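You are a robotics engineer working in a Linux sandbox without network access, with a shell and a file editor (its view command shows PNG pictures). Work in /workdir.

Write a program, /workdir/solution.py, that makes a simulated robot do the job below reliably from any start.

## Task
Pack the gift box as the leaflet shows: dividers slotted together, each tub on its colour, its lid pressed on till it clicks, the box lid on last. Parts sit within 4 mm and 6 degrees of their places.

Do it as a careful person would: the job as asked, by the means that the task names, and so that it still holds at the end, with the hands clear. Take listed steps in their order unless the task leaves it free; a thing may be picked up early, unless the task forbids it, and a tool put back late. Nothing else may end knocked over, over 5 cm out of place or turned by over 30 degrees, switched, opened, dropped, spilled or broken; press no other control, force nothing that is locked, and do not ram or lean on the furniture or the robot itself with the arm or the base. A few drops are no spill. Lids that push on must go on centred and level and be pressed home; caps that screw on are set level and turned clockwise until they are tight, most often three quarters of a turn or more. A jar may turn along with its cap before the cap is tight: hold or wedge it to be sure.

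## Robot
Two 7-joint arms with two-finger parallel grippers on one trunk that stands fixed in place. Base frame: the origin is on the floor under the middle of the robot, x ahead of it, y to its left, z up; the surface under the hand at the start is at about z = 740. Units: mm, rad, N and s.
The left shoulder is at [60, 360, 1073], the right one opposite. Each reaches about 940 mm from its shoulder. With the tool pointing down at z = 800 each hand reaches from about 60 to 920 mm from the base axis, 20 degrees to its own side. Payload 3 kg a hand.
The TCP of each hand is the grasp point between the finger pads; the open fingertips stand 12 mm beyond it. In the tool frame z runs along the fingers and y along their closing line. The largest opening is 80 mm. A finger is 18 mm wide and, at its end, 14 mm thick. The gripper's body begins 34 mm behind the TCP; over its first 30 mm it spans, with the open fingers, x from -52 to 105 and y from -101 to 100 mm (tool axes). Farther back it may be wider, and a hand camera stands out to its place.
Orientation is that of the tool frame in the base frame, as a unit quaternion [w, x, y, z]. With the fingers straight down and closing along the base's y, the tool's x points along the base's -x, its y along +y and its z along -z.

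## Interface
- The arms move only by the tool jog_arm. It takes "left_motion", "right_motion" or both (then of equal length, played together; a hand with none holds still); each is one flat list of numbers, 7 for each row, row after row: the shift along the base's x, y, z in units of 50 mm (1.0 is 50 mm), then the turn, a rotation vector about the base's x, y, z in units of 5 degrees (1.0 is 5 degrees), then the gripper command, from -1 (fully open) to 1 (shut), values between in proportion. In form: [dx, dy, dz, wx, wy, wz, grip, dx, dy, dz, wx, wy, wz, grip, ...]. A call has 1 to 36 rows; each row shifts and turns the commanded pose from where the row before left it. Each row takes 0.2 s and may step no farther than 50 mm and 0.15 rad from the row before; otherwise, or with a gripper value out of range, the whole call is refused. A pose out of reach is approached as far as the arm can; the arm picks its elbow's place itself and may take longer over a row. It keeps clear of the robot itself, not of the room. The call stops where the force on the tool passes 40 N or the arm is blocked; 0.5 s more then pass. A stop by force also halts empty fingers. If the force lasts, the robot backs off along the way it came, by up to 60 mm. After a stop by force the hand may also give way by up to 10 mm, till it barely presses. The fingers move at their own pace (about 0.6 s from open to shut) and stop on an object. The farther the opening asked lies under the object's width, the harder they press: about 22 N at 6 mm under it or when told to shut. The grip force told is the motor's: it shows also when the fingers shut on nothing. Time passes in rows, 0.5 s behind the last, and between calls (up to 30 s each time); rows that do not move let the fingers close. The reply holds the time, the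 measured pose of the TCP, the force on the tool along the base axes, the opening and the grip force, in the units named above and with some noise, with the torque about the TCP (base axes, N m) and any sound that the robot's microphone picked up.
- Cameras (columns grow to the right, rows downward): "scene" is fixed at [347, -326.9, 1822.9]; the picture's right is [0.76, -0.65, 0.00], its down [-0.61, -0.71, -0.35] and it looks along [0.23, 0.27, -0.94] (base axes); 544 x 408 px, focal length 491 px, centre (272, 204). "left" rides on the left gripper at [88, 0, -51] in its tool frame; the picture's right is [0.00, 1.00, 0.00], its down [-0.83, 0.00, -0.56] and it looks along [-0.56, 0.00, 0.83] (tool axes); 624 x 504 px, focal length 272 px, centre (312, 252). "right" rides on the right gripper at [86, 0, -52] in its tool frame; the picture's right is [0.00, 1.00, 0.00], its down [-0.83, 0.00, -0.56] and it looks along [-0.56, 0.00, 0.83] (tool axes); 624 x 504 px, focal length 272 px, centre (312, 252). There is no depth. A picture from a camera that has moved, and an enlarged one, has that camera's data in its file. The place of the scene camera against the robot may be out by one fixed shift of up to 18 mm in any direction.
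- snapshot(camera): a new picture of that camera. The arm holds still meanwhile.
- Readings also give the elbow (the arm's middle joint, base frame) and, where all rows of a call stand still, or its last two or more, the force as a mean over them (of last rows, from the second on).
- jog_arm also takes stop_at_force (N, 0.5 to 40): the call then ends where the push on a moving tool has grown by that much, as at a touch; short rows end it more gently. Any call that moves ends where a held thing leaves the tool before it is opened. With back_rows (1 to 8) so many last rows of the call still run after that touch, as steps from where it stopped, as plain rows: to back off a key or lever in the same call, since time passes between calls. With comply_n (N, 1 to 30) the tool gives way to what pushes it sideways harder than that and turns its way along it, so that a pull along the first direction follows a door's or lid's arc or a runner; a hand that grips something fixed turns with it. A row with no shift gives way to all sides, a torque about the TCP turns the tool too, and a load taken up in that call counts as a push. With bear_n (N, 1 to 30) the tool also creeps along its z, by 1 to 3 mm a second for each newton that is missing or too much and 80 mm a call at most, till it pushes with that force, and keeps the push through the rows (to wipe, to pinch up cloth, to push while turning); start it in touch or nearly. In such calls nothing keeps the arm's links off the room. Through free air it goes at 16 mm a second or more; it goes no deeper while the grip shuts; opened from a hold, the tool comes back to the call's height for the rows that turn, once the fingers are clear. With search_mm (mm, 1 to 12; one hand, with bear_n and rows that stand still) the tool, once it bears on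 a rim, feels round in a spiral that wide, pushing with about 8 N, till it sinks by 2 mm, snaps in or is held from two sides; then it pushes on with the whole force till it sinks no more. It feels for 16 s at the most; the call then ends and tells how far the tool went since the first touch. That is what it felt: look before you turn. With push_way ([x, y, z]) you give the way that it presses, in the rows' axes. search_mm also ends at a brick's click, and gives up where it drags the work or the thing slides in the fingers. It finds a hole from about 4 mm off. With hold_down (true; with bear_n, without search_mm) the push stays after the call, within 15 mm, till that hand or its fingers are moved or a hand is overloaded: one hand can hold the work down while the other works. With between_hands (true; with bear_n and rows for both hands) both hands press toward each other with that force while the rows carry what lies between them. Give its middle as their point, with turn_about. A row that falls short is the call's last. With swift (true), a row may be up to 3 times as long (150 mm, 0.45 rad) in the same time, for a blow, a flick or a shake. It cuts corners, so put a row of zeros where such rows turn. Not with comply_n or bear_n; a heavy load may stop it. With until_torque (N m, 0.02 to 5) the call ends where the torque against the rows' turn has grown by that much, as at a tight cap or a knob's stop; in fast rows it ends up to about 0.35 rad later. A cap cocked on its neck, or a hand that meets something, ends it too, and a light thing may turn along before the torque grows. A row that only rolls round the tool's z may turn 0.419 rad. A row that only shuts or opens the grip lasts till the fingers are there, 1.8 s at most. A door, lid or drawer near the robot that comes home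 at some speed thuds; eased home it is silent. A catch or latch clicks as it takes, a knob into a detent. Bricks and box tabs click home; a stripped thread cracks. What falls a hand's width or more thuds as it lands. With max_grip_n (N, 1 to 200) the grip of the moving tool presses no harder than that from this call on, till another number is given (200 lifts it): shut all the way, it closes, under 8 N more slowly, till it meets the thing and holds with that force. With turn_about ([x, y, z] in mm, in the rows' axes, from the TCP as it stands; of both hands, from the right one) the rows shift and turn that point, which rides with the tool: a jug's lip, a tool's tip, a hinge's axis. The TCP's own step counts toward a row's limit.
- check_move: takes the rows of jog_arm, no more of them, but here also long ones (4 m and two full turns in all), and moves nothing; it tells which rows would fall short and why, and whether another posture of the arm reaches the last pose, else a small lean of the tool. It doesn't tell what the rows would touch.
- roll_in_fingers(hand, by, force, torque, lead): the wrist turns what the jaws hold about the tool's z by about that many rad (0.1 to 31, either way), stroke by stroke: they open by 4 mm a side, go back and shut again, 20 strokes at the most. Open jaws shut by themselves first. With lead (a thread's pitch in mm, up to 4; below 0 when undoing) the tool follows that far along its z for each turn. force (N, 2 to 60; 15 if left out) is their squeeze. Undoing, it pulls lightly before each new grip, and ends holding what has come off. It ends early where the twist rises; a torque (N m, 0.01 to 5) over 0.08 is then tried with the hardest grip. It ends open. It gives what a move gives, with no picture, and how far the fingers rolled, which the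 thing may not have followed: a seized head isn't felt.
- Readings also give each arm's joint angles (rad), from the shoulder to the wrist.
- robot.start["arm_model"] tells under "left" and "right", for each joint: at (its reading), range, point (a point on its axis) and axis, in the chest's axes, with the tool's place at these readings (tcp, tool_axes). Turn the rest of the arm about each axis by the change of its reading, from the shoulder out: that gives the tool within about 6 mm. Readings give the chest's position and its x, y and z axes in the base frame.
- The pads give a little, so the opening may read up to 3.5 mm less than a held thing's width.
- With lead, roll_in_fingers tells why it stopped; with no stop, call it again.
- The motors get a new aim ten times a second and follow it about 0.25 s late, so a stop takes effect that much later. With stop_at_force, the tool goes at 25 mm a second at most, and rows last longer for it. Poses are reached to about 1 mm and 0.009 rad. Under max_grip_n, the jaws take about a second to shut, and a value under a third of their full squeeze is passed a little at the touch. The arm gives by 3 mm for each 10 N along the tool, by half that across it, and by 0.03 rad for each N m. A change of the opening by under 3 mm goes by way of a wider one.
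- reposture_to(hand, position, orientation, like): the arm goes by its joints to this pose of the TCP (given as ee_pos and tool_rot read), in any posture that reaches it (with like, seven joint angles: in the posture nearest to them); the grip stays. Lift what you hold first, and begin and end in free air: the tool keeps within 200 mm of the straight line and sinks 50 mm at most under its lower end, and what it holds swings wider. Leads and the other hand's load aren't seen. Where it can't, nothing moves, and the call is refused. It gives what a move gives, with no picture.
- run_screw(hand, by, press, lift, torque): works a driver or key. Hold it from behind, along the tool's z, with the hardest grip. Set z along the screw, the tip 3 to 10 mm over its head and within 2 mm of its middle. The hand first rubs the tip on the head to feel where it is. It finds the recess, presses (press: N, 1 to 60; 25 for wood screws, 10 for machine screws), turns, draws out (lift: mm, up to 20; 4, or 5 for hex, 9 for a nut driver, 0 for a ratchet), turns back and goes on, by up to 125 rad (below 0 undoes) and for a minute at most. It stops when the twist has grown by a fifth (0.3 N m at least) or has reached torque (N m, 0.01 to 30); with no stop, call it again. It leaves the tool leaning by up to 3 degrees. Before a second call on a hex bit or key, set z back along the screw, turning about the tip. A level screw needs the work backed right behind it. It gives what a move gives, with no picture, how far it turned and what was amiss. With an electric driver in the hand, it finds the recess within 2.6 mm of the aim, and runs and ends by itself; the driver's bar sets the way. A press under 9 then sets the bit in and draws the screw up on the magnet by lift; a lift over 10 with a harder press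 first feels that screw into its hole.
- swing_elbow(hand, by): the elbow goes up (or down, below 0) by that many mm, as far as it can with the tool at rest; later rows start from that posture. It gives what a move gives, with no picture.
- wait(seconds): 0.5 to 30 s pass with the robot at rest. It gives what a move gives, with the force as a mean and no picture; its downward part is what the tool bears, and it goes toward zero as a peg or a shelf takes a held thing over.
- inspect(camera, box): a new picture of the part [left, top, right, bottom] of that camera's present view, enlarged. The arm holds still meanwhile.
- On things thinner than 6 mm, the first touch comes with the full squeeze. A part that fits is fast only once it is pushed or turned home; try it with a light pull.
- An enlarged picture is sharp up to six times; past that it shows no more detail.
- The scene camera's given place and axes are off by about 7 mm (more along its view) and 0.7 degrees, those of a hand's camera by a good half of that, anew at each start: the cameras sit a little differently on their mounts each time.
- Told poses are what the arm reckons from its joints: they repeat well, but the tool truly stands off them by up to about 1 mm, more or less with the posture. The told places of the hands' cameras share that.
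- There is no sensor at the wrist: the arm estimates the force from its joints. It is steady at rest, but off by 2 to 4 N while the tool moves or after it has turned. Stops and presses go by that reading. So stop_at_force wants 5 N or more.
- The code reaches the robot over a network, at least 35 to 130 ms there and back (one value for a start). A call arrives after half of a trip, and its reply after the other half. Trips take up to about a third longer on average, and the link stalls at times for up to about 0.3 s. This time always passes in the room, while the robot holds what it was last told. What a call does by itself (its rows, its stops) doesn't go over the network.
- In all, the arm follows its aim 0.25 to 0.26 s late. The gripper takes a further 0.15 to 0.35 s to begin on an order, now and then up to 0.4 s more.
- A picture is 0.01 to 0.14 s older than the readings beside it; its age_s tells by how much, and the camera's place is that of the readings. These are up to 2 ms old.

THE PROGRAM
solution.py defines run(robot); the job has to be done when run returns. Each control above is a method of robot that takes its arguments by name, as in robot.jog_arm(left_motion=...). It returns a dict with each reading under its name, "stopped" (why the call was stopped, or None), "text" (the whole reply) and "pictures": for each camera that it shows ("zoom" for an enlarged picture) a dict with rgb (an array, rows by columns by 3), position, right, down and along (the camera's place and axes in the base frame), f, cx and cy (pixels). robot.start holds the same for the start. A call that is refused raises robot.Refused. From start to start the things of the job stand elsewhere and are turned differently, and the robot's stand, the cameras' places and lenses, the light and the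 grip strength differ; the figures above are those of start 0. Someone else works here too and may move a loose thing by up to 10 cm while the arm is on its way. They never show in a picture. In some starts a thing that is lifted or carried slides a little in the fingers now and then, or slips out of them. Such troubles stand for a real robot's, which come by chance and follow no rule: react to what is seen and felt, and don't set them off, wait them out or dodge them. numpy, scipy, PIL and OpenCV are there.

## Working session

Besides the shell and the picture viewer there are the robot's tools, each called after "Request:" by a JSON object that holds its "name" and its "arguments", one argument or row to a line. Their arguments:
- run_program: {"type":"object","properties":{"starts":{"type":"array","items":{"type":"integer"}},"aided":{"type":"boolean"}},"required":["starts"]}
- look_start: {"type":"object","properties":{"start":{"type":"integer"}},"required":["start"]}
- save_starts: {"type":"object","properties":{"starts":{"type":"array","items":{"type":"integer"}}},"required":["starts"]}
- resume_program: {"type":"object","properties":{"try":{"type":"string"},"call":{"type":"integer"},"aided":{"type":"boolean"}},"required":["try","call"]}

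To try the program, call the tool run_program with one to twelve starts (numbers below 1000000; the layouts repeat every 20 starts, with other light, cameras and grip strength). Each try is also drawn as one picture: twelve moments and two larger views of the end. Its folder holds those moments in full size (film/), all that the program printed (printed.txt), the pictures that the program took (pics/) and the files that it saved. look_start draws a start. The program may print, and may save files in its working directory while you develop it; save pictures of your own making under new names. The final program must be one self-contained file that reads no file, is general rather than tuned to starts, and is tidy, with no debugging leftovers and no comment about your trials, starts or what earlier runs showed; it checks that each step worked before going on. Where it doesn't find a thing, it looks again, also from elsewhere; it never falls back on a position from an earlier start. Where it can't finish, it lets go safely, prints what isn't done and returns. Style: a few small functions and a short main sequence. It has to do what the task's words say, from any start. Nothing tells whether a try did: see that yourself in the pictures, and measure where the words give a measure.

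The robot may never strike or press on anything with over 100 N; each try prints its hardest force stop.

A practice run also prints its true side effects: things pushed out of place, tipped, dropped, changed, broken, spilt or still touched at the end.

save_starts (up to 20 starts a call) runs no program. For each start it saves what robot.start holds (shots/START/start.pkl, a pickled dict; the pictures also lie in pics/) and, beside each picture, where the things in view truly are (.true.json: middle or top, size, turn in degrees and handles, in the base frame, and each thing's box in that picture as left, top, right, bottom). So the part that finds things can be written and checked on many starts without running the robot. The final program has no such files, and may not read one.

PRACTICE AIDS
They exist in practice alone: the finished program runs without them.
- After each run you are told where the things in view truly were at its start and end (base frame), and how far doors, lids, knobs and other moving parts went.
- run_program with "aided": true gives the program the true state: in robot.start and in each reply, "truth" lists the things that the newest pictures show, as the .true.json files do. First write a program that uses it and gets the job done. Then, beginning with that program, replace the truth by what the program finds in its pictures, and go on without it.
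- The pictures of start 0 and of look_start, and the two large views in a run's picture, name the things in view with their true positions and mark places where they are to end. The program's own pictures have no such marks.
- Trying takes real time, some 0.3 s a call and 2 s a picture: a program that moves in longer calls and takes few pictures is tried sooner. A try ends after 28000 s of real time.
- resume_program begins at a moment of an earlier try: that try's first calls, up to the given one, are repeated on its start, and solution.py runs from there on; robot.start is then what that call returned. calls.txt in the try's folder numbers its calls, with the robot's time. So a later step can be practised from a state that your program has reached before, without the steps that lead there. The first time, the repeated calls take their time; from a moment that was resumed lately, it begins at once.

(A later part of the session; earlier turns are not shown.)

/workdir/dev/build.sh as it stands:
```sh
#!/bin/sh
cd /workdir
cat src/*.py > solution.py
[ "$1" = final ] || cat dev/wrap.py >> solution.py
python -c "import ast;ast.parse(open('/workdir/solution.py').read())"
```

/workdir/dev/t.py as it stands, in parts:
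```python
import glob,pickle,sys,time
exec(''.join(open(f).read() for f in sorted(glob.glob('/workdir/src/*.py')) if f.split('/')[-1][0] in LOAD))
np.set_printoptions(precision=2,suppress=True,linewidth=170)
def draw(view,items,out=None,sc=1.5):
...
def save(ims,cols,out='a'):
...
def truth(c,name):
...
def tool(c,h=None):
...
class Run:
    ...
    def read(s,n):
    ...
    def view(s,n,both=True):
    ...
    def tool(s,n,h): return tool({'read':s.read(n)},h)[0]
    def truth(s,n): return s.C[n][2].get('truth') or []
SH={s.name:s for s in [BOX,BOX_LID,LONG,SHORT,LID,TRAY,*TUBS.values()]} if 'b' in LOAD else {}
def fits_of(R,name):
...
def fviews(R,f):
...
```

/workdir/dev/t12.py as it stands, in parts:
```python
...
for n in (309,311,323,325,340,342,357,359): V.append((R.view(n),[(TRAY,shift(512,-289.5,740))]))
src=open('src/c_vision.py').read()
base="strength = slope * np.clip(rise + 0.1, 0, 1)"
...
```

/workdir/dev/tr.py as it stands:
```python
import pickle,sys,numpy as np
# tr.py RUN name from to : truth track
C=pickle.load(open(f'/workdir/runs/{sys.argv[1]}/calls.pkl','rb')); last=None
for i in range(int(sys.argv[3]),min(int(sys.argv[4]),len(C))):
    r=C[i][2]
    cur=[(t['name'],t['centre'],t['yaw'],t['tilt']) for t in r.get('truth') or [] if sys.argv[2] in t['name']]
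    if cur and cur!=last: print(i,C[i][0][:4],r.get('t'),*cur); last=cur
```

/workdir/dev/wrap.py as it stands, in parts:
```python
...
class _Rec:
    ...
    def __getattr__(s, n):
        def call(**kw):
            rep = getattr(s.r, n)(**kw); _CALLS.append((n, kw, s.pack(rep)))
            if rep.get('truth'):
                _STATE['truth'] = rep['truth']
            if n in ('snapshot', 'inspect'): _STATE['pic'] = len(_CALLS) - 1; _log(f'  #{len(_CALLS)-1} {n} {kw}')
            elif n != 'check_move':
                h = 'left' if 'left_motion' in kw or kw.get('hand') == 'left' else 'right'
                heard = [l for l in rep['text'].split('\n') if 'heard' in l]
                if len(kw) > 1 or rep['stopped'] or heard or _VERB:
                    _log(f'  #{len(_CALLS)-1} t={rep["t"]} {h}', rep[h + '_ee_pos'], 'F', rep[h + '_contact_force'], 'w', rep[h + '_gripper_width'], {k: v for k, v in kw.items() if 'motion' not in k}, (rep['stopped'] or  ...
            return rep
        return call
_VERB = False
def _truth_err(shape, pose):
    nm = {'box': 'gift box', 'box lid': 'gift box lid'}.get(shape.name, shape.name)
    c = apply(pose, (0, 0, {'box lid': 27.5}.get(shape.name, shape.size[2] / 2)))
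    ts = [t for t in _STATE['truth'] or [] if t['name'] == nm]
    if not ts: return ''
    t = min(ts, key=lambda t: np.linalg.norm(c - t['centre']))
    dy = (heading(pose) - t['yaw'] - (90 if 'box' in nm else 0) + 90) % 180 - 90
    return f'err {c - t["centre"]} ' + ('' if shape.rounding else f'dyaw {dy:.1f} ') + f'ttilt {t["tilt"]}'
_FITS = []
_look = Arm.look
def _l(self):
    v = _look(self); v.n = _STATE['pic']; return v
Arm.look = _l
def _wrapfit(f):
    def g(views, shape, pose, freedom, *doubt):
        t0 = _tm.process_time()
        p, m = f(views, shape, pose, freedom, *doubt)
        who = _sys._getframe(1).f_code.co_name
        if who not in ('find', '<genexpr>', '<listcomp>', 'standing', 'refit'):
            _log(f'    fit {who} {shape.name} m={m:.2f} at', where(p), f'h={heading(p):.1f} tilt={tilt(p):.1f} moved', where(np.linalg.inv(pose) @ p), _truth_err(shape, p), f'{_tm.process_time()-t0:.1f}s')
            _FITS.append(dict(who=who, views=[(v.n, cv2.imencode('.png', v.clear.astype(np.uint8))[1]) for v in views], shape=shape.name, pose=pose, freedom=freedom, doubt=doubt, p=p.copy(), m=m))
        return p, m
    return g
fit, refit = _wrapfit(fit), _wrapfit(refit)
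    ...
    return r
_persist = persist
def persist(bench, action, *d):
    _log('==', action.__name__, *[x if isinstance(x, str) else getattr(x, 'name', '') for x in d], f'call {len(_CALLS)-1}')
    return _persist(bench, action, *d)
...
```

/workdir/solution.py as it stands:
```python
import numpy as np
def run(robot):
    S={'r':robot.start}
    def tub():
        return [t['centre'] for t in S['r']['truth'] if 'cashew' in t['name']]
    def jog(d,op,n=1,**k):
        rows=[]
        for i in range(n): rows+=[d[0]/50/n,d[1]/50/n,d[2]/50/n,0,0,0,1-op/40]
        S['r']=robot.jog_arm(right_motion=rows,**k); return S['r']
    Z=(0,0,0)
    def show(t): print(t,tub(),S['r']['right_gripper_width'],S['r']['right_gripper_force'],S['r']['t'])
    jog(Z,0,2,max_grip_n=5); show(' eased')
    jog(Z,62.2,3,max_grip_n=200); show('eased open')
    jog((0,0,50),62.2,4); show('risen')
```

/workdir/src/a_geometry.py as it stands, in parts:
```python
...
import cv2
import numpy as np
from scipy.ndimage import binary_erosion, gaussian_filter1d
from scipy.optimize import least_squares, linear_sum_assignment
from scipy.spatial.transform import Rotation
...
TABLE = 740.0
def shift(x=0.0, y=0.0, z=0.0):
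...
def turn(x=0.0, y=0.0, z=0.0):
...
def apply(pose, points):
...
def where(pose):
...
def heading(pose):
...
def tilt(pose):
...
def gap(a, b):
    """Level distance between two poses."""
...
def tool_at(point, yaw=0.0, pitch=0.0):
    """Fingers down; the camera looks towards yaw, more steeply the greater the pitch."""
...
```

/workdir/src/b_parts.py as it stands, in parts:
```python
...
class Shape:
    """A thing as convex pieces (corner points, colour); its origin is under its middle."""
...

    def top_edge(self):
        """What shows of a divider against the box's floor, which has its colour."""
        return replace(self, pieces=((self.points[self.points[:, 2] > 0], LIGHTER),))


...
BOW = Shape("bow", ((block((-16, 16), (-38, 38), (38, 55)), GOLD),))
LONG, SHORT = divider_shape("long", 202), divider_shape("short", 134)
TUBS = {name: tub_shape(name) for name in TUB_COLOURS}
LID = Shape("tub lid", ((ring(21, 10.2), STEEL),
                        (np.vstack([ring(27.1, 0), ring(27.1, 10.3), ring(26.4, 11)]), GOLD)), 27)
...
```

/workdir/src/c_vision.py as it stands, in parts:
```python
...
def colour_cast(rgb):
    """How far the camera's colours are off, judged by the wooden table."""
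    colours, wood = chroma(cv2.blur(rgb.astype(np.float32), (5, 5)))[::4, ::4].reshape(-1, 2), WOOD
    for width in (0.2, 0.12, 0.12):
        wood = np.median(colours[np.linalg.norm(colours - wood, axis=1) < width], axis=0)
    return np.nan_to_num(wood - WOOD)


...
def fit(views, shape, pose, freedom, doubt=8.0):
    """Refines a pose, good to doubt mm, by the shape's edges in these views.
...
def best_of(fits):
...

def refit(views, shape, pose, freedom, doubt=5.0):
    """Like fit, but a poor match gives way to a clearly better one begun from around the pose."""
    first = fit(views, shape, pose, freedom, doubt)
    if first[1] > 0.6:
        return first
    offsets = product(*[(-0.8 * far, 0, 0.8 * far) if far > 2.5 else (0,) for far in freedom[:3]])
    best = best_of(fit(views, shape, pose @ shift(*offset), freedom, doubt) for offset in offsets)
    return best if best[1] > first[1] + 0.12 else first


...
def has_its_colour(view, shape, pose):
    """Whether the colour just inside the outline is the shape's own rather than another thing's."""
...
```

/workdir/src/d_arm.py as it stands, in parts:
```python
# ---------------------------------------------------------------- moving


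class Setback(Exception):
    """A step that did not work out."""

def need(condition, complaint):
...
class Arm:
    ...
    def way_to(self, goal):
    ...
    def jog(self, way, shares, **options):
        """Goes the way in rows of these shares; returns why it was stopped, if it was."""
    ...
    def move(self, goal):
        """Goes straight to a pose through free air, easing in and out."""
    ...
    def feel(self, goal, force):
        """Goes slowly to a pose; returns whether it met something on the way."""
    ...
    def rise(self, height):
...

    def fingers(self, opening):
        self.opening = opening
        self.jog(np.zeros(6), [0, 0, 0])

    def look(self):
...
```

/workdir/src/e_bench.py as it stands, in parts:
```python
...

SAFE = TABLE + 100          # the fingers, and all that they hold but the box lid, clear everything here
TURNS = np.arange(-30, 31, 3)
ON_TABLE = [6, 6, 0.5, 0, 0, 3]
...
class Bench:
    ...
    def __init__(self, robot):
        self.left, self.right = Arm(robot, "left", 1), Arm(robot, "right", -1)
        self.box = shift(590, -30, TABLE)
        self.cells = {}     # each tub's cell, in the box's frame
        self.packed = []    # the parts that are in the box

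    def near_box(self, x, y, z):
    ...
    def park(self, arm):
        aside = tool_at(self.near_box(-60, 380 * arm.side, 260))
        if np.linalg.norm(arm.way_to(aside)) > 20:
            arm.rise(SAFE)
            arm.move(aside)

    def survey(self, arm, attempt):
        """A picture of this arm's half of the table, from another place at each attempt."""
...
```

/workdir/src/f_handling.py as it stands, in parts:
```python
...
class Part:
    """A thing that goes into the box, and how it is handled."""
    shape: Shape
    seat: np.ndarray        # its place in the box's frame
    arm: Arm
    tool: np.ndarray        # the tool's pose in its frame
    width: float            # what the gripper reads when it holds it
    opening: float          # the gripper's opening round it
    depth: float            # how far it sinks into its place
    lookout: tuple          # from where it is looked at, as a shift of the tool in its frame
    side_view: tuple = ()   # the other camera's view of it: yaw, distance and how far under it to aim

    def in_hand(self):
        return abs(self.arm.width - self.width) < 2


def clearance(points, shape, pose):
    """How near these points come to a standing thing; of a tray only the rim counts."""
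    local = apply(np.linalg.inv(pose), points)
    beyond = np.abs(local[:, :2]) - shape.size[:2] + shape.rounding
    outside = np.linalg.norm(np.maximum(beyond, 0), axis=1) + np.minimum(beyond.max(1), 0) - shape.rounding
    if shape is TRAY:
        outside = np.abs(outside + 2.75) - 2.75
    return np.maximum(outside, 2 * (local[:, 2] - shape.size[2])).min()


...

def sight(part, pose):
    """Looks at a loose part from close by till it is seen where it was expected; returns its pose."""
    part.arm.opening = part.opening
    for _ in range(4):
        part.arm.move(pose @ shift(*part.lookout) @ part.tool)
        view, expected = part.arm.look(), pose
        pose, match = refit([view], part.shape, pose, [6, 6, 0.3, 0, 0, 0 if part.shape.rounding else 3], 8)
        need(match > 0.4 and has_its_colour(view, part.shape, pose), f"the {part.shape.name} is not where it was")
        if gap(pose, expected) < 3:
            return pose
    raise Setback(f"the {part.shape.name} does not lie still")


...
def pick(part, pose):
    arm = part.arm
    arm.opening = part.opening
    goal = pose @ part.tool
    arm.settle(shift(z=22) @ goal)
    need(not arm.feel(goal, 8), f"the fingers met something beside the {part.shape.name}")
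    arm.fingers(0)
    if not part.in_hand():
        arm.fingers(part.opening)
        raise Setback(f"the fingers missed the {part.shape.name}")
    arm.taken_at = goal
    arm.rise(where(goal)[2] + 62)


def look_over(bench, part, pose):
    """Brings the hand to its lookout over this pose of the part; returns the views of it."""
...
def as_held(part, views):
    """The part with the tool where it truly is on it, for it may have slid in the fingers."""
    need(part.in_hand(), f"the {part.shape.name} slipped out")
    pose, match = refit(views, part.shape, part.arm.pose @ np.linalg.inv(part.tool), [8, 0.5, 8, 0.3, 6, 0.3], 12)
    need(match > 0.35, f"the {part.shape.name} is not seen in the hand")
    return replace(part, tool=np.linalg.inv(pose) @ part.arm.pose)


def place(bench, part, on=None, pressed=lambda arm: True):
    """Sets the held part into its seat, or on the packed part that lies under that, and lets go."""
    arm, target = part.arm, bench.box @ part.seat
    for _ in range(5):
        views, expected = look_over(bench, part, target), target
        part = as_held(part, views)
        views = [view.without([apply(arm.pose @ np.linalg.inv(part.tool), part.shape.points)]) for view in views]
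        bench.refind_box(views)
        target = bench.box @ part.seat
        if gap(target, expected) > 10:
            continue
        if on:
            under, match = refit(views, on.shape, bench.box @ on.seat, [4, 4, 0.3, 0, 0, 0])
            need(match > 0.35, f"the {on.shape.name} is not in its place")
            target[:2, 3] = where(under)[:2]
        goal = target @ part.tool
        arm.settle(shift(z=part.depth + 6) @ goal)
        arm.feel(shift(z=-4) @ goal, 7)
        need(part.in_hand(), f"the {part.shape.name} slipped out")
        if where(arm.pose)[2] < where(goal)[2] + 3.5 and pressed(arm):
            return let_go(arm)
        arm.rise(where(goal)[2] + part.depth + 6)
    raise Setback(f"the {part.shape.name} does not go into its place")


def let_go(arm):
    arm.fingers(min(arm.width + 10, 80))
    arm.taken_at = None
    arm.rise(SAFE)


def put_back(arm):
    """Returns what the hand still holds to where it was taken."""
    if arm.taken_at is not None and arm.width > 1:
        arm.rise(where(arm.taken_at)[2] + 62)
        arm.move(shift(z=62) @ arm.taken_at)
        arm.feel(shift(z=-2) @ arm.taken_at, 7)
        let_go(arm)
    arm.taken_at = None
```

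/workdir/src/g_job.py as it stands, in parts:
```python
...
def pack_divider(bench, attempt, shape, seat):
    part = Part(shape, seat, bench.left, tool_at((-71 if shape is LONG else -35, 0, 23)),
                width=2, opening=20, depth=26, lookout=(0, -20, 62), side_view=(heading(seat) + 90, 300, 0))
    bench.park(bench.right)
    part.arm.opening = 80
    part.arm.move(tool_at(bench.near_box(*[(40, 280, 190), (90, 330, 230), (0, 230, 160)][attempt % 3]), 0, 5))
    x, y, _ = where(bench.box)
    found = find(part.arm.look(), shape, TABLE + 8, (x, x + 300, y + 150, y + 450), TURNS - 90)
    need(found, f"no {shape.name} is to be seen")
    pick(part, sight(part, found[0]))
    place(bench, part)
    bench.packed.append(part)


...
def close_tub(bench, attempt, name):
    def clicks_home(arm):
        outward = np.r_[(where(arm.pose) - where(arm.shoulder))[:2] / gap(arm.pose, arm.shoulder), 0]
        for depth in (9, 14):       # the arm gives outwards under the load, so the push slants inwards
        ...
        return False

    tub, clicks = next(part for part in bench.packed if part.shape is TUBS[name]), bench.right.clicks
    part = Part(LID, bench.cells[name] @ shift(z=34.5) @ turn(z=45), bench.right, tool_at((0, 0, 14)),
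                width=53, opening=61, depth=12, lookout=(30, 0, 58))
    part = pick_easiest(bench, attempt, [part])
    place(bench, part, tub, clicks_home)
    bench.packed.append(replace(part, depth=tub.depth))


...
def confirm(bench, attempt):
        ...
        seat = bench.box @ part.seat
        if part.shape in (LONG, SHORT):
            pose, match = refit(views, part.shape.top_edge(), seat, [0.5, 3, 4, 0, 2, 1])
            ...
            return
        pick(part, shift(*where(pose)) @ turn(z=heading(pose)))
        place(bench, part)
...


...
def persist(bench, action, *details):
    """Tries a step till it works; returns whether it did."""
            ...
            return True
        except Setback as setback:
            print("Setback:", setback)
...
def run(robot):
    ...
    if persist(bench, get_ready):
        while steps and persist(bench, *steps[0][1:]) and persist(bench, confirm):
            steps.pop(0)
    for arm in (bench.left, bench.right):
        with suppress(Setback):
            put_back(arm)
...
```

```bash
cd /workdir; sed -n 33,40p runs/014_start12/log.txt | cut -c1-170; grep -h "sight .* divider" runs/01[34]*/log.txt | awk '{print}' | sed -e 's/  */ /g' -e 's/\[ /[/g' | grep long | cut -c1-140 | head -24; cat > dev/t20.py <<'E'
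LOAD='abc'; exec(open('/workdir/dev/t.py').read())
R=Run('014_start12'); 
ims=[draw(R.view(n,False),[],sc=1.3) for n in (22,64,29,30)]
save(ims,2)
E
python dev/t20.py
```

```text
    find long divider [660. 284. -90.] [627. 306. -91.]
  #22 snapshot {'camera': 'left'}
    fit sight long divider m=0.80 at [659.9 285.3 747.7] h=-91.8 tilt=0.0 moved [-1.3 -0.   0. ] err [ 0.9 -0.7 -0.3] dyaw -0.8 ttilt 0 0.0s
    pick long divider [659.9 285.3 747.7] yaw -92 lean 0.0
    settle x1 [ 0.57 -0.62  0.84 -0.   -0.16  0.34] goal [662.1 356.3 792.7]
  #24 t=53.5 left [663.6, 355.2, 770.6] F [0.4, -0.1, -0.5] w 19.8 {'stop_at_force': 8} 
  #29 snapshot {'camera': 'left'}
  #30 snapshot {'camera': 'right'}
 fit sight long divider m=0.92 at [713.9 264.8 747.4] h=-84.6 tilt=0.0 moved [0.3 1.4 0. ] err [-0.1 -0.2 -0.6] dyaw -0.6 ttilt 0 0.0s
 fit sight long divider m=0.82 at [712.6 261.4 747.8] h=-89.8 tilt=0.0 moved [0.7 2.4 0. ] err [-0.4 -0.6 -0.2] dyaw -0.8 ttilt 0 0.0s
 fit sight long divider m=0.84 at [658.4 207.9 747.8] h=-86.3 tilt=0.0 moved [0.1 1.4 0. ] err [0.4 -0.1 -0.2] dyaw -0.3 ttilt 0 0.0s
 fit sight long divider m=0.58 at [528.5 -78.5 742.2] h=-89.6 tilt=0.0 moved [5.7 0.7 0. ] err [0.5 -7.5 -1.8] dyaw 0.4 ttilt 0 0.1s
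 fit sight long divider m=0.51 at [528.5 -80. 742.2] h=-89.6 tilt=0.0 moved [1.5 -0. -0. ] err [0.5 -9. -1.8] dyaw 0.4 ttilt 0 0.1s
 fit sight long divider m=0.50 at [528.6 -77.5 743.5] h=-89.3 tilt=0.0 moved [4.7 0.5 0. ] err [0.6 -7.5 -0.5] dyaw 0.7 ttilt 0 0.2s
 fit sight long divider m=0.55 at [528.6 -76.5 743.5] h=-89.3 tilt=0.0 moved [-1.1 0. -0. ] err [0.6 -6.5 -0.5] dyaw 0.7 ttilt 0 0.0s
 fit sight long divider m=0.79 at [758.6 267.2 747.7] h=-86.3 tilt=0.0 moved [0.9 1.8 0. ] err [-0.4 0.2 -0.3] dyaw -0.3 ttilt 0 0.0s
 fit sight long divider m=0.82 at [746.2 246.2 748.3] h=-86.7 tilt=0.0 moved [-0.6 -0.3 0. ] err [0.2 1.2 0.3] dyaw -0.7 ttilt 0 0.0s
 fit sight long divider m=0.80 at [746.5 245.6 747.7] h=-86.6 tilt=0.0 moved [0.6 2. 0. ] err [0.5 0.6 -0.3] dyaw -0.6 ttilt 0 0.0s
 fit sight long divider m=0.77 at [746.5 245.7 748.2] h=-86.7 tilt=0.0 moved [-0. -0.6 -0. ] err [0.5 0.7 0.2] dyaw -0.7 ttilt 0 0.0s
 fit sight long divider m=0.76 at [746.4 245.4 748.4] h=-86.7 tilt=0.0 moved [0.4 -0.4 -0. ] err [0.4 0.4 0.4] dyaw -0.7 ttilt 0 0.0s
 fit sight long divider m=0.72 at [746.4 245.8 747.6] h=-86.7 tilt=0.0 moved [-0.1 1.5 0. ] err [0.4 0.8 -0.4] dyaw -0.7 ttilt 0 0.0s
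 fit sight long divider m=0.72 at [757.8 183.3 748. ] h=-86.0 tilt=0.0 moved [1.2 2.7 0. ] err [-0.2 -0.7 -0. ] dyaw 0.0 ttilt 0 0.0s
 fit sight long divider m=0.47 at [613.9 -110.3 739.4] h=-91.0 tilt=0.0 moved [-1.3 -1.1 0. ] err [3.9 -3.3 -4.6] dyaw 0.0 ttilt 0 0.2s
 fit sight long divider m=0.88 at [822.2 274.5 747.7] h=-89.4 tilt=0.0 moved [-0.8 2.2 0. ] err [1.2 -0.5 -0.3] dyaw -0.4 ttilt 0 0.0s
 fit sight long divider m=0.72 at [767.2 249.8 747.9] h=-90.4 tilt=0.0 moved [-1.1 2.8 0. ] err [0.2 -0.2 -0.1] dyaw -0.4 ttilt 0 0.0s
 fit sight long divider m=0.66 at [766.9 249.9 747.9] h=-90.3 tilt=0.0 moved [-0.1 -0.3 0. ] err [-0.1 -0.1 -0.1] dyaw -0.3 ttilt 0 0.0s
 fit sight long divider m=0.87 at [816.4 250. 748. ] h=-90.3 tilt=0.0 moved [-1.5 0.3 0. ] err [-0.6 -0. -0. ] dyaw -0.3 ttilt 0 0.0s
 fit sight long divider m=0.81 at [766.9 251.3 747.4] h=-89.8 tilt=0.0 moved [0.3 1.6 0. ] err [-0.1 1.3 -0.6] dyaw 0.2 ttilt 0 0.0s
 fit sight long divider m=0.75 at [720.5 228.1 747.4] h=-93.3 tilt=0.0 moved [0.3 1.2 0. ] err [0.5 -0.9 -0.6] dyaw -0.3 ttilt 0 0.0s
 fit sight long divider m=0.80 at [659.9 285.3 747.7] h=-91.8 tilt=0.0 moved [-1.3 -0. 0. ] err [0.9 -0.7 -0.3] dyaw -0.8 ttilt 0 0.0s
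 fit sight long divider m=0.76 at [716.9 200.4 747.8] h=-90.6 tilt=0.0 moved [-0.1 2.1 0. ] err [-0.1 0.4 -0.2] dyaw -0.6 ttilt 0 0.0s
 fit sight long divider m=0.70 at [667.5 249.3 747.7] h=-90.2 tilt=0.0 moved [0.3 1.7 0. ] err [0.5 -0.7 -0.3] dyaw -0.2 ttilt 0 0.0s
```

View /workdir/view/a.png

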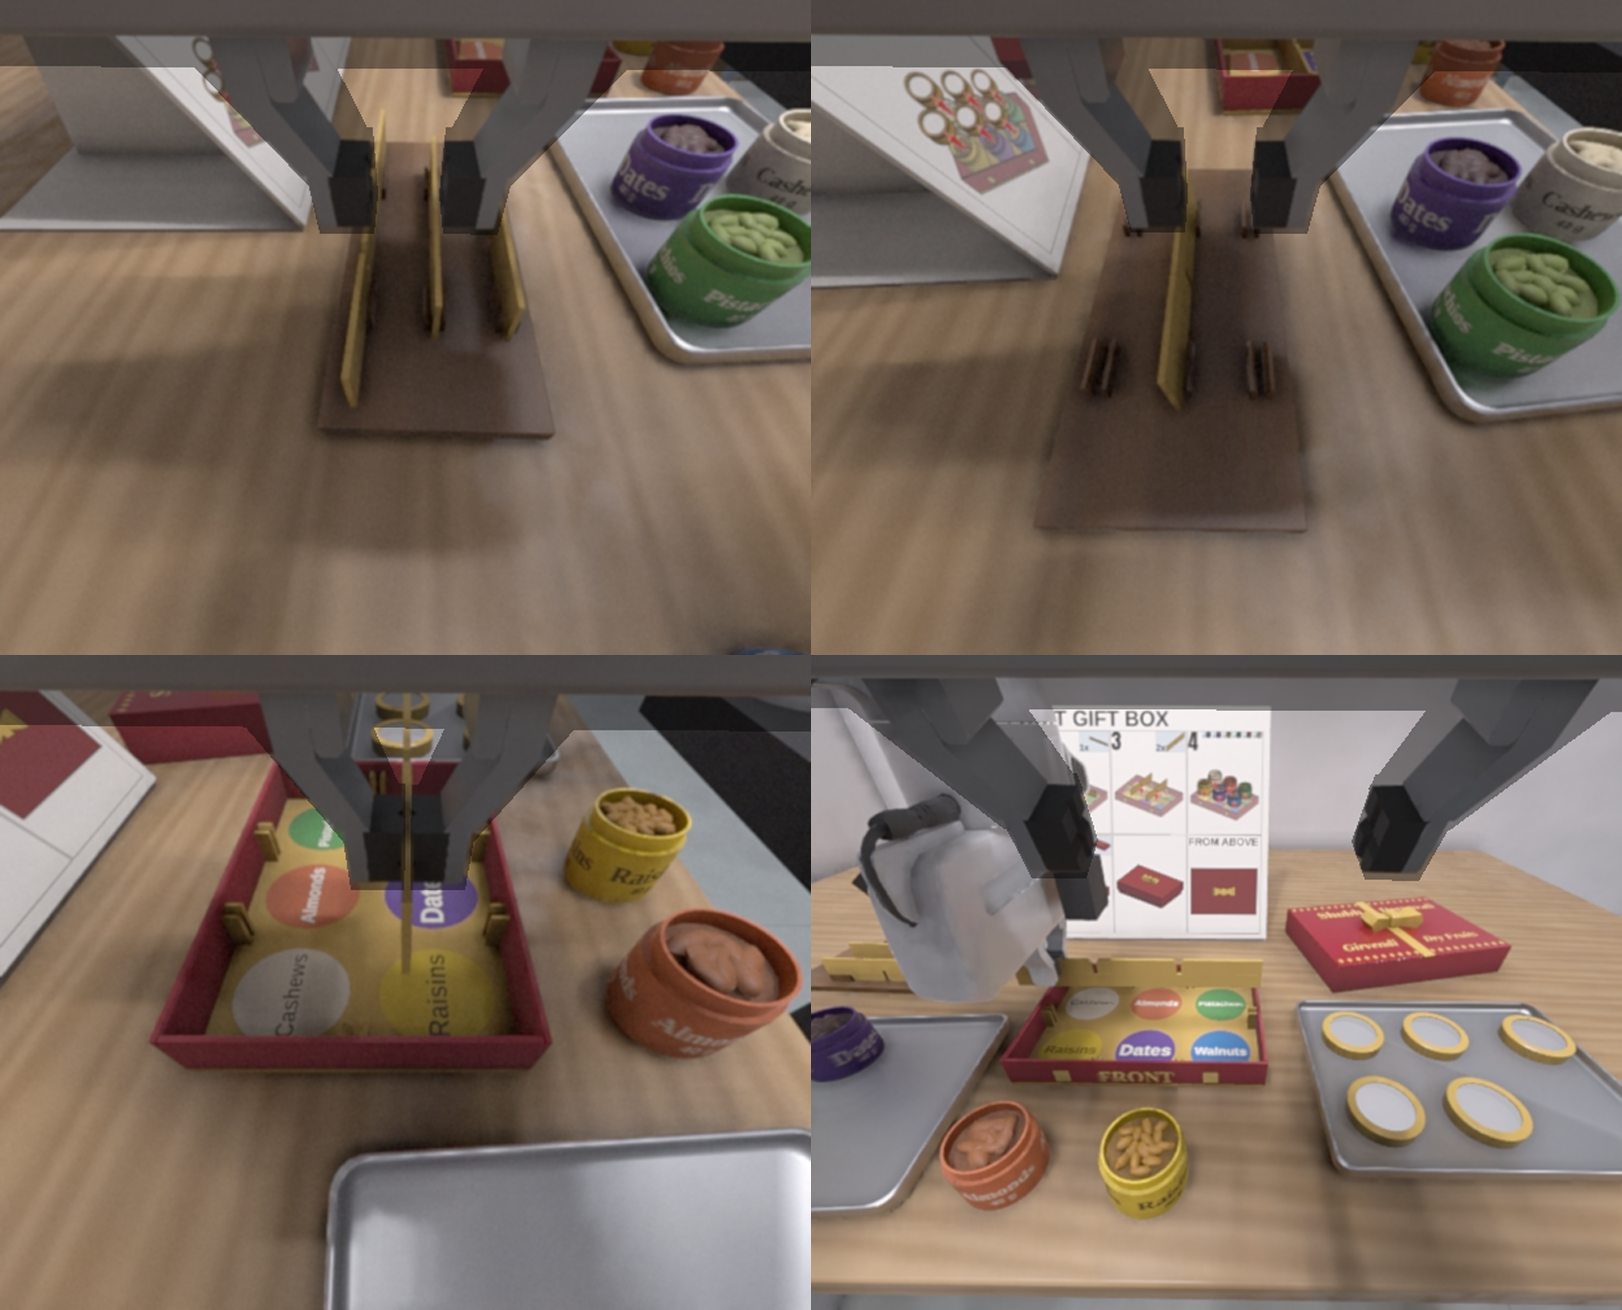

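```bash
cd /workdir; python dev/tr.py 014_start18 "tray" 0 400 | cut -c1-150 | head; grep "find tray" runs/014_start18/log.txt | head -7; grep -B7 -A4 "fingers missed" runs/014_start13/log.txt | head; grep -n -A8 "^  #2[0-9][0-9].*w 6[01]" runs/014_start13/log.txt | grep -B3 -A6 "fitted box m=0.[0-6]" | head -20 | cut -c1-150; awk '/== close_tub cashew/{f=1} f' runs/014_start13/log.txt | head -16 | cut -c1-170
```

```text
    find tray [549. 188.   3.]
    find tray [549. 188.   3.]
    find tray [549. 188.   3.]
    find tray [550. 188.   3.]
    find tray [549. 187.   3.]
    find tray [549. 187.   3.]
    find tray [ 562. -343.    0.]
285:  #242 t=446.2 right [475.0, -263.7, 757.7] F [0.3, 0.5, 0.1] w 60.9 {'stop_at_force': 8} 
286-  #246 snapshot {'camera': 'right'}
287-    fit as_held tub lid m=0.72 at [564.9 -51.  837.2] h=45.4 tilt=0.3 moved [-1.3  0.4  1.1] err [-0.1  0.   0.7] ttilt 1 0.1s
288-    fit fitted box m=0.69 at [578.5 -71.4 739.6] h=0.0 tilt=0.0 moved [-0.   0.1 -0. ] err [-0.5 -0.4 -0.4] dyaw 0.0 ttilt 0 0.0s
289-    fit place date tub m=0.76 at [545.  -71.1 743.6] h=-45.0 tilt=0.0 moved [0.2 0.6 0. ] err [-0.  -0.1 -0.5] ttilt 0 0.0s
290-    settle x1 [ 0.04 -0.18 -0.    0.23 -0.35  0.09] goal [546.  -70.6 809. ]
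291-  #248 t=455.6 right [546.3, -70.0, 792.1] F [0.9, -0.2, -0.9] w 52.4 {'stop_at_force': 7} ight hand): the force on the tool changed by as mu hear
292-  #249 t=457.2 right [546.4, -69.7, 791.5] F [1.7, 1.4, 14.2] w 52.4 {'stop_at_force': 30} 
293-== confirm call 252
--
306:  #260 t=476.7 right [559.4, -412.9, 757.7] F [-1.1, 0.7, 0.2] w 60.9 {'stop_at_force': 8} 
307-  #266 snapshot {'camera': 'left'}
308-    fit fitted box m=0.67 at [578.2 -71.  739.6] h=-0.4 tilt=0.0 moved [-0.3  0.2  0. ] err [ 0.2 -0.  -0.4] dyaw -0.4 ttilt 0 0.0s
309-  #269 snapshot {'camera': 'right'}
310-    find tray [ 516. -340.    2.]
311-    find tub lid [ 563. -323.   -0.] [ 554. -260.   -0.]
312-    find box lid [ 707. -368.   -2.]
313-  #271 snapshot {'camera': 'right'}
314-    fit sight tub lid m=0.87 at [ 563.8 -323.5  744. ] h=-30.0 tilt=0.0 moved [ 0.8  0.8 -0. ] err [ 0.8 -0.5 -0.5] ttilt 0 0.1s
--
== close_tub cashew call 254
  #256 snapshot {'camera': 'right'}
    find tray [ 516. -339.    2.]
    find tub lid [ 560. -413.   -0.] [ 554. -261.   -0.]
    find box lid [ 708. -367.   -2.]
  #258 snapshot {'camera': 'right'}
    fit sight tub lid m=0.89 at [ 559.8 -413.1  744. ] h=45.0 tilt=0.0 moved [ 0.3 -0.1  0. ] err [-0.2 -0.1 -0.5] ttilt 0 0.0s
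    pick tub lid [ 559.8 -413.1  744. ] yaw 45 lean 0.0
    settle x1 [ 0.35 -0.35 -0.56 -0.11 -0.04  0.23] goal [ 559.8 -413.1  780. ]
  #260 t=476.7 right [559.4, -412.9, 757.7] F [-1.1, 0.7, 0.2] w 60.9 {'stop_at_force': 8} 
  #266 snapshot {'camera': 'left'}
    fit fitted box m=0.67 at [578.2 -71.  739.6] h=-0.4 tilt=0.0 moved [-0.3  0.2  0. ] err [ 0.2 -0.  -0.4] dyaw -0.4 ttilt 0 0.0s
  #269 snapshot {'camera': 'right'}
    find tray [ 516. -340.    2.]
    find tub lid [ 563. -323.   -0.] [ 554. -260.   -0.]
    find box lid [ 707. -368.   -2.]
```

```bash
cd /workdir; cp -r src src_v2; python - <<'E'
import re
def sub(f,a,b):
    s=open(f).read(); assert s.count(a)==1,(f,a,s.count(a)); open(f,'w').write(s.replace(a,b))
f='src/b_parts.py'
sub(f,'''    def top_edge(self):''','''    def seen_from(self, frame):
        return replace(self, pieces=tuple((apply(inv(frame), corners), colour) for corners, colour in self.pieces))

    def top_edge(self):''')
f='src/a_geometry.py'
sub(f,'import numpy as np\n','import numpy as np\nfrom numpy.linalg import inv, norm\n')
f='src/c_vision.py'
sub(f,'''def refit(views, shape, pose, freedom, doubt=5.0):
    """Like fit, but a poor match gives way to a clearly better one begun from around the pose."""''','''def refit(views, shape, pose, freedom, doubt=5.0, turns=(turn(),)):
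    """Like fit, but a poor match gives way to a clearly better one begun from around the pose."""''')
sub(f,'''    best = best_of(fit(views, shape, pose @ shift(*offset), freedom, doubt) for offset in offsets)''','''    best = best_of(fit(views, shape, pose @ shift(*offset) @ turned, freedom, doubt)
                   for offset, turned in product(offsets, turns))''')
f='src/d_arm.py'
sub(f,'''    def fingers(self, opening):
        self.opening = opening
        self.jog(np.zeros(6), [0, 0, 0])
''','''    def withdraw(self, goal):
        """Goes to a pose high over the bench and brings in the elbow, which wanders outwards."""
        self.rise(SAFE)
        try:
            self.move(goal)
        finally:
            angles = np.array(self.reply[self.name + "_joint angles"])
            if abs(angles[2]) > 0.15:
                angles[[0, 2, 4]] = angles[0] + angles[2], 0, 0
                self.reply = self.robot.reposture_to(
                    hand=self.name, position=self.reply[self.name + "_ee_pos"],
                    orientation=self.reply[self.name + "_tool_rot"], like=angles.tolist())

    def fingers(self, opening, squeeze=200):
        self.opening = opening
        self.jog(np.zeros(6), [0, 0, 0], max_grip_n=squeeze)
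''')
sub(f,'''# ---------------------------------------------------------------- moving

''','''# ---------------------------------------------------------------- moving

SAFE = TABLE + 100          # the empty fingers clear everything here

''')
f='src/e_bench.py'
sub(f,'''SAFE = TABLE + 100          # the fingers, and all that they hold but the box lid, clear everything here
''','')
sub(f,'''        aside = tool_at(self.near_box(-60, 380 * arm.side, 260))
        if np.linalg.norm(arm.way_to(aside)) > 20:
            arm.rise(SAFE)
            arm.move(aside)
''','''        aside = tool_at((600, where(self.box)[1] + 380 * arm.side, TABLE + 260))
        if np.linalg.norm(arm.way_to(aside)) > 20:
            arm.withdraw(aside)
''')
sub(f,'''        arm.rise(SAFE)
        arm.opening = 80
        arm.move(tool_at(self.near_box(x, (y if arm.side > 0 else -70 - y), 320), 0, pitch))
''','''        arm.rise(SAFE)
        arm.opening = 80
        arm.withdraw(tool_at(self.near_box(x, (y if arm.side > 0 else -70 - y), 320), 0, pitch))
''')
sub(f,'''        self.left, self.right = Arm''','''        self.troubles = Setback, robot.Refused
        self.left, self.right = Arm''')
f='src/f_handling.py'
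sub(f,'''    side_view: tuple = ()   # the other camera's view of it: yaw, distance and how far under it to aim

    def in_hand(self):
        return abs(self.arm.width - self.width) < 2
''','''    side_view: tuple = ()   # the other camera's view of it: yaw, distance and how far under it to aim
    sag: float = 0.0        # room left under it on the way, in case an end swings down

    def in_hand(self):
        return abs(self.arm.width - self.width) < min(2, self.width / 2)
''')
sub(f,'''    part.arm.opening = part.opening
    for _ in range(4):
        part.arm.move(pose @ shift(*part.lookout) @ part.tool)
        view, expected = part.arm.look(), pose
        pose, match = refit([view], part.shape, pose, [6, 6, 0.3, 0, 0, 0 if part.shape.rounding else 3], 8)
        need(match > 0.4 and has_its_colour(view, part.shape, pose), f"the {part.shape.name} is not where it was")
        if gap(pose, expected) < 3:
            return pose
''','''    leans = (-8, 0, 8) if part.shape in DIVIDERS else (0,)
    freedom = [6, 6, 0.3, max(leans) / 2, 0, 0 if part.shape.rounding else 3]
    part.arm.opening = part.opening
    for _ in range(4):
        part.arm.move(pose @ shift(*part.lookout) @ part.tool)
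        view, expected = part.arm.look(), pose
        pose, match = refit([view], part.shape, pose, freedom, 8, [turn(x=lean) for lean in leans])
        need(match > 0.4 and has_its_colour(view, part.shape, pose), f"the {part.shape.name} is not where it was")
        pose = upright(pose)
        if gap(pose, expected) < 3:
            return pose
''')
sub(f,'''def sight(part, pose):''','''def upright(pose):
    """The pose of a part that may lean, once the fingers have set it straight."""
    return shift(*apply(pose, (0, 0, 18))) @ shift(z=-18) @ turn(z=heading(pose))


def sight(part, pose):''')
sub(f,'''    arm.rise(where(goal)[2] + 62)
''','''    arm.rise(where(goal)[2] + part.lookout[2] + part.sag + 4)
''')
sub(f,'''    """The part with the tool where it truly is on it, for it may have slid in the fingers."""
    need(part.in_hand(), f"the {part.shape.name} slipped out")
    pose, match = refit(views, part.shape, part.arm.pose @ np.linalg.inv(part.tool), [8, 0.5, 8, 0.3, 6, 0.3], 12)
    need(match > 0.35, f"the {part.shape.name} is not seen in the hand")
    return replace(part, tool=np.linalg.inv(pose) @ part.arm.pose)
''','''    """The part with the tool where it truly is on it, for it may have slid or swung in the fingers."""
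    arm, swings = part.arm, [turn(y=angle) for angle in range(-18, 19, 6)]
    need(part.in_hand(), f"the {part.shape.name} slipped out")
    pose, match = refit(views, part.shape.seen_from(part.tool), arm.pose, [8, 0.5, 8, 0.3, 6, 0.3], 12, swings)
    need(match > 0.35, f"the {part.shape.name} is not seen in the hand")
    slide = inv(pose) @ arm.pose
    arm.taken_at = arm.taken_at @ slide
    return replace(part, tool=part.tool @ slide)
''')
sub(f,'''def place(bench, part, on=None, pressed=lambda arm: True):
    """Sets the held part into its seat, or on the packed part that lies under that, and lets go."""
    arm, target = part.arm, bench.box @ part.seat
    for _ in range(5):
        views, expected = look_over(bench, part, target), target
''','''def press(arm, clicks):
    """Presses the held lid down till there have been more than so many clicks."""
    outward = np.r_[(where(arm.pose) - where(arm.shoulder))[:2] / gap(arm.pose, arm.shoulder), 0]
    for depth in (9, 14):
        if arm.clicks == clicks:
            push = -depth * (np.array([0, 0, 1]) + 0.35 * outward)     # the arm gives outwards under the load
            arm.feel(shift(*push) @ arm.pose, 30)
            arm.move(shift(*-0.85 * push) @ arm.pose)


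def place(bench, part, on=None):
    """Sets the held part into its seat, or clicks it on to the packed part under that, and lets go."""
    arm, target, clicks = part.arm, bench.box @ part.seat, part.arm.clicks
    for _ in range(5):
        views, expected = look_over(bench, part, shift(z=part.sag) @ target), target
''')
sub(f,'''        if where(arm.pose)[2] < where(goal)[2] + 3.5 and pressed(arm):
            return let_go(arm)
''','''        down = where(arm.pose)[2] < where(goal)[2] + 5
        if down and on:
            press(arm, clicks)
        if arm.clicks > clicks if on else down:
            return let_go(arm)
''')
sub(f,'''    arm.fingers(min(arm.width + 10, 80))
''','''    arm.fingers(0, squeeze=5)       # a hard grip flicks the part aside as it opens
    arm.fingers(min(arm.width + 10, 80))
''')
sub(f,'''        arm.rise(where(arm.taken_at)[2] + 62)
        arm.move(shift(z=62) @ arm.taken_at)
''','''        arm.rise(where(arm.taken_at)[2] + 100)
        arm.move(shift(z=100) @ arm.taken_at)
''')
f='src/b_parts.py'
sub(f,'LONG, SHORT = divider','DIVIDERS = LONG, SHORT = divider')
f='src/g_job.py'
sub(f,'''side_view=(heading(seat) + 90, 300, 0))''','''side_view=(heading(seat) + 90, 300, 0), sag=36)''')
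s=open(f).read()
a=s.index('    def clicks_home(arm):'); b=s.index('    part = Part(LID,')
s=s[:a]+'    tub = next(part for part in bench.packed if part.shape is TUBS[name])\n'+s[b:]
open(f,'w').write(s)
sub(f,'place(bench, part, tub, clicks_home)','place(bench, part, tub)')
sub(f,'part.shape in (LONG, SHORT)','part.shape in DIVIDERS')
sub(f,'pick(part, shift(*where(pose)) @ turn(z=heading(pose)))','pick(part, upright(pose))')
sub(f,'except Setback as setback:','except bench.troubles as setback:')
sub(f,'with suppress(Setback):','with suppress(*bench.troubles):')
sub(f,'''        while steps and persist(bench, *steps[0][1:]) and persist(bench, confirm):
            steps.pop(0)
''','''        for _ in range(len(steps) + 2):
            if not steps or not persist(bench, *steps[0][1:]):
                break
            if persist(bench, confirm):
                steps.pop(0)
            else:
                bench.packed.pop()
''')
import glob
for f in glob.glob('src/*.py'):
    s=open(f).read(); s=s.replace('np.linalg.inv(','inv(').replace('np.linalg.norm(','norm('); open(f,'w').write(s)
E
cat > dev/t21.py <<'E'
# offline check of as_held (tool frame) and of sight with lean on recorded runs
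LOAD='abc'; exec(open('/workdir/dev/t.py').read())
for name in sys.argv[1:]:
    R=Run(name); F=fits_of(R,name)
    for f in F:
        sh=SH.get(f['shape'])
        if sh not in DIVIDERS or f['who'] not in ('as_held','sight'): continue
        vs=fviews(R,f); n=vs[0].n; T=[t for t in R.truth(vs[-1].n) if t['name']==sh.name]
        t0=time.time()
        if f['who']=='as_held':
            tl=R.tool(n,'left'); pt=inv(f['pose'])@tl
            p,m=refit(vs,sh.seen_from(pt),tl,[8,.5,8,.3,6,.3],12,[turn(y=a) for a in range(-18,19,6)]); p=p@inv(pt)
        else:
            if where(f['pose'])[1]<100: continue
            p,m=refit(vs,sh,f['pose'],[6,6,.3,4,0,3],8,[turn(x=a) for a in (-8,0,8)])
        c=apply(p,(0,0,13)); t=min(T,key=lambda t:norm(c-t['centre']))
        print(name,n,f['who'],sh.name[:5],f"m {f['m']:.2f}->{m:.2f} tilt {tilt(f['p']):.1f}->{tilt(p):.1f} true {t['tilt']}",(apply(f['p'],(0,0,13))-t['centre']).round(1),(c-t['centre']).round(1),f'{time.time()-t0:.1f}s')
E
python dev/t21.py 014_start10 014_start12 014_start16 014_start17
```

```text
014_start10 22 sight long  m 0.81->0.86 tilt 0.0->1.0 true 0 [-0.1  1.3 -0.6] [-0.1  1.4 -0.6] 0.0s
014_start10 29 as_held long  m 0.50->0.73 tilt 6.9->12.8 true 12 [ 0.1 -0.5  3.5] [0.1 2.1 0.1] 0.1s
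014_start10 33 as_held long  m 0.72->0.72 tilt 5.4->5.4 true 5 [ 0.4 -0.1  0. ] [ 0.5 -0.1 -0. ] 0.1s
014_start10 37 as_held long  m 0.77->0.78 tilt 0.3->0.2 true 0 [0.4 0.1 0.4] [0.5 0.1 0.3] 0.1s
014_start10 51 sight short m 0.91->0.91 tilt 0.0->0.9 true 0 [-0.2  2.   0.5] [-0.3  2.1  0.5] 0.0s
014_start10 58 as_held short m 0.82->0.78 tilt 3.4->3.3 true 4 [ 0.8  0.7 -1.2] [ 0.8  0.7 -1.1] 0.0s
014_start10 72 sight short m 0.92->0.91 tilt 0.0->0.7 true 0 [-0.1  1.9  0.3] [-0.2  2.1  0.3] 0.0s
014_start10 79 as_held short m 0.73->0.84 tilt 2.0->4.8 true 5 [ 0.7  0.8 -3.9] [ 0.9  0.8 -1.6] 2.4s
014_start12 22 sight long  m 0.80->0.84 tilt 0.0->1.1 true 0 [ 0.9 -0.7 -0.3] [ 1.  -0.5 -0.3] 0.0s
014_start12 29 as_held long  m 0.67->0.63 tilt 0.4->0.4 true 0 [-0.5 -0.9 -1.4] [-0.5 -0.9 -1.5] 0.0s
014_start12 43 sight short m 0.41->0.80 tilt 0.0->8.4 true 8 [ 1.2 -3.5  0.3] [ 0.2 -0.2  0.1] 0.0s
014_start12 50 as_held short m 0.60->0.63 tilt 0.6->0.4 true 0 [-0.  -0.5  0.3] [ 0.  -0.5  0.3] 0.0s
014_start12 64 sight short m 0.30->0.83 tilt 0.0->10.8 true 10 [ 2.  -4.1  0.2] [ 0.6 -0.1 -0. ] 0.4s
014_start12 72 sight short m 0.44->0.85 tilt 0.0->11.0 true 10 [-1.7  4.9  0.2] [0.5 0.  0.7] 0.4s
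014_start12 74 sight short m 0.36->0.84 tilt 0.0->11.2 true 10 [-1.6  4.3  0.2] [ 0.7 -0.6 -0.7] 0.4s
014_start12 82 sight short m 0.29->0.87 tilt 0.0->10.7 true 10 [ 3.2 -2.4  0.1] [ 1.  -0.4 -0.2] 0.4s
014_start12 90 sight short m 0.45->0.91 tilt 0.0->10.7 true 10 [-2.  -0.4  0.1] [ 0.4 -0.2  0.6] 0.4s
014_start12 92 sight short m 0.37->0.86 tilt 0.0->11.1 true 10 [-1.7 -0.1  0.1] [ 0.9 -0.7 -0.8] 0.4s
014_start12 100 sight short m 0.34->0.84 tilt 0.0->11.1 true 10 [ 1.9 -2.8 -0.1] [0.4 0.5 0.4] 0.4s
014_start12 108 sight short m 0.33->0.70 tilt 0.0->9.7 true 10 [ 1.8 -4.   0.1] [ 0.4  0.1 -0.1] 0.0s
014_start16 22 sight long  m 0.73->0.75 tilt 0.0->1.0 true 0 [ 0.4 -1.  -0.5] [ 0.4 -0.7 -0.5] 0.0s
014_start16 29 as_held long  m 0.66->0.71 tilt 0.9->0.8 true 0 [-0.2 -1.  -1.6] [-0.2 -1.1 -1.6] 0.1s
014_start16 43 sight short m 0.84->0.84 tilt 0.0->0.8 true 0 [ 0.1 -1.1  0.3] [ 0.  -1.   0.3] 0.0s
014_start16 50 as_held short m 0.29->0.75 tilt 0.1->15.4 true 17 [ 0.4 -1.2 16. ] [-0.1 -1.2 -0.2] 2.7s
014_start16 64 sight short m 0.82->0.83 tilt 0.0->1.1 true 0 [ 0.1 -0.1  0.4] [-0.   0.2  0.4] 0.0s
014_start16 71 as_held short m 0.66->0.60 tilt 1.0->0.5 true 0 [ 0.3 -0.4 -0.6] [ 0.4 -0.4 -1.1] 0.0s
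014_start16 85 sight short m 0.77->0.77 tilt 0.0->0.5 true 0 [ 0.1 -0.4  0.3] [-0.  -0.3  0.3] 0.0s
014_start16 92 as_held short m 0.65->0.69 tilt 1.1->1.1 true 0 [ 0.3  0.  -1.9] [ 0.4  0.  -2. ] 0.0s
014_start17 22 sight long  m 0.78->0.85 tilt 0.0->1.4 true 0 [-0.3  0.9 -0.4] [-0.3  1.  -0.4] 0.0s
014_start17 29 as_held long  m 0.62->0.60 tilt 0.3->0.3 true 0 [ 0.1 -1.  -2.7] [ 0.  -1.  -2.6] 0.0s
014_start17 36 as_held long  m 0.77->0.72 tilt 1.0->0.9 true 0 [-0.3 -0.9 -1.9] [-0.4 -0.9 -1.9] 0.0s
014_start17 50 sight short m 0.76->0.78 tilt 0.0->1.2 true 0 [-1.1  0.7  0.5] [-1.1  0.8  0.5] 0.0s
014_start17 57 as_held short m 0.53->0.58 tilt 0.8->0.5 true 1 [-0.   0.3 -0.4] [-0.1  0.2 -0.2] 2.4s
014_start17 72 sight short m 0.76->0.78 tilt 0.0->1.0 true 0 [-0.3  0.9  0.5] [-0.3  1.   0.5] 0.0s
014_start17 79 as_held short m 0.69->0.71 tilt 0.6->0.8 true 0 [-0.2 -0.  -2.2] [-0.3 -0.  -2.1] 0.0s
```

```bash
cd /workdir; python - <<'E'
def sub(f,a,b):
    s=open(f).read(); assert s.count(a)==1,(f,a,s.count(a)); open(f,'w').write(s.replace(a,b))
sub('src/f_handling.py','shift(*apply(pose, (0, 0, 18))) @ shift(z=-18)','shift(*apply(pose, (0, 0, 13))) @ shift(z=-13)')
f='dev/wrap.py'
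sub(f,'''    nm = {'box':''','''    if getattr(shape, 'frame', None) is not None: pose = pose @ inv(shape.frame); shape = shape.orig
    nm = {'box':''')
sub(f,'''_FITS = []
''','''_FITS = []
_sf = Shape.seen_from
def _sf2(self, frame):
    s = _sf(self, frame); object.__setattr__(s, 'frame', frame); object.__setattr__(s, 'orig', self); return s
Shape.seen_from = _sf2
''')
sub(f,'''        who = _sys._getframe(1).f_code.co_name
''','''        who = _sys._getframe(1).f_code.co_name
        ret = p, m
        if getattr(shape, 'frame', None) is not None: pose, p, shape = pose @ inv(shape.frame), p @ inv(shape.frame), shape.orig
''')
sub(f,'''        return p, m
    return g''','''        return ret
    return g''')
sub(f,'''freedom=freedom, doubt=doubt,''','''freedom=freedom, doubt=doubt[:1],''')
sub(f,'''if len(kw) > 1 or rep['stopped']''','''if len(kw) > 1 and 'max_grip_n' not in kw or rep['stopped']''')
sub(f,'''{k: v for k, v in kw.items() if 'motion' not in k}''','''{k: v for k, v in kw.items() if 'motion' not in k and n == 'jog_arm'} or n''')
sub(f,'''_persist = persist
def persist(bench, action, *d):''','''_persist = persist
def persist(bench, action, *d):
    if _STOP and sum(isinstance(p, Part) for p in bench.packed) >= _STOP and action is not confirm: return False''')
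sub(f,'_VERB = False','_VERB = False; _STOP = 0')
E
sh dev/build.sh; python -c "
import importlib.util
s=importlib.util.spec_from_file_location('s','solution.py'); import os; os.chdir('/tmp'); import sys
s=importlib.util.spec_from_file_location('s','/workdir/solution.py'); m=importlib.util.module_from_spec(s); sys.modules['s']=m; s.loader.exec_module(m); print('ok')"
```

```text
ok
```

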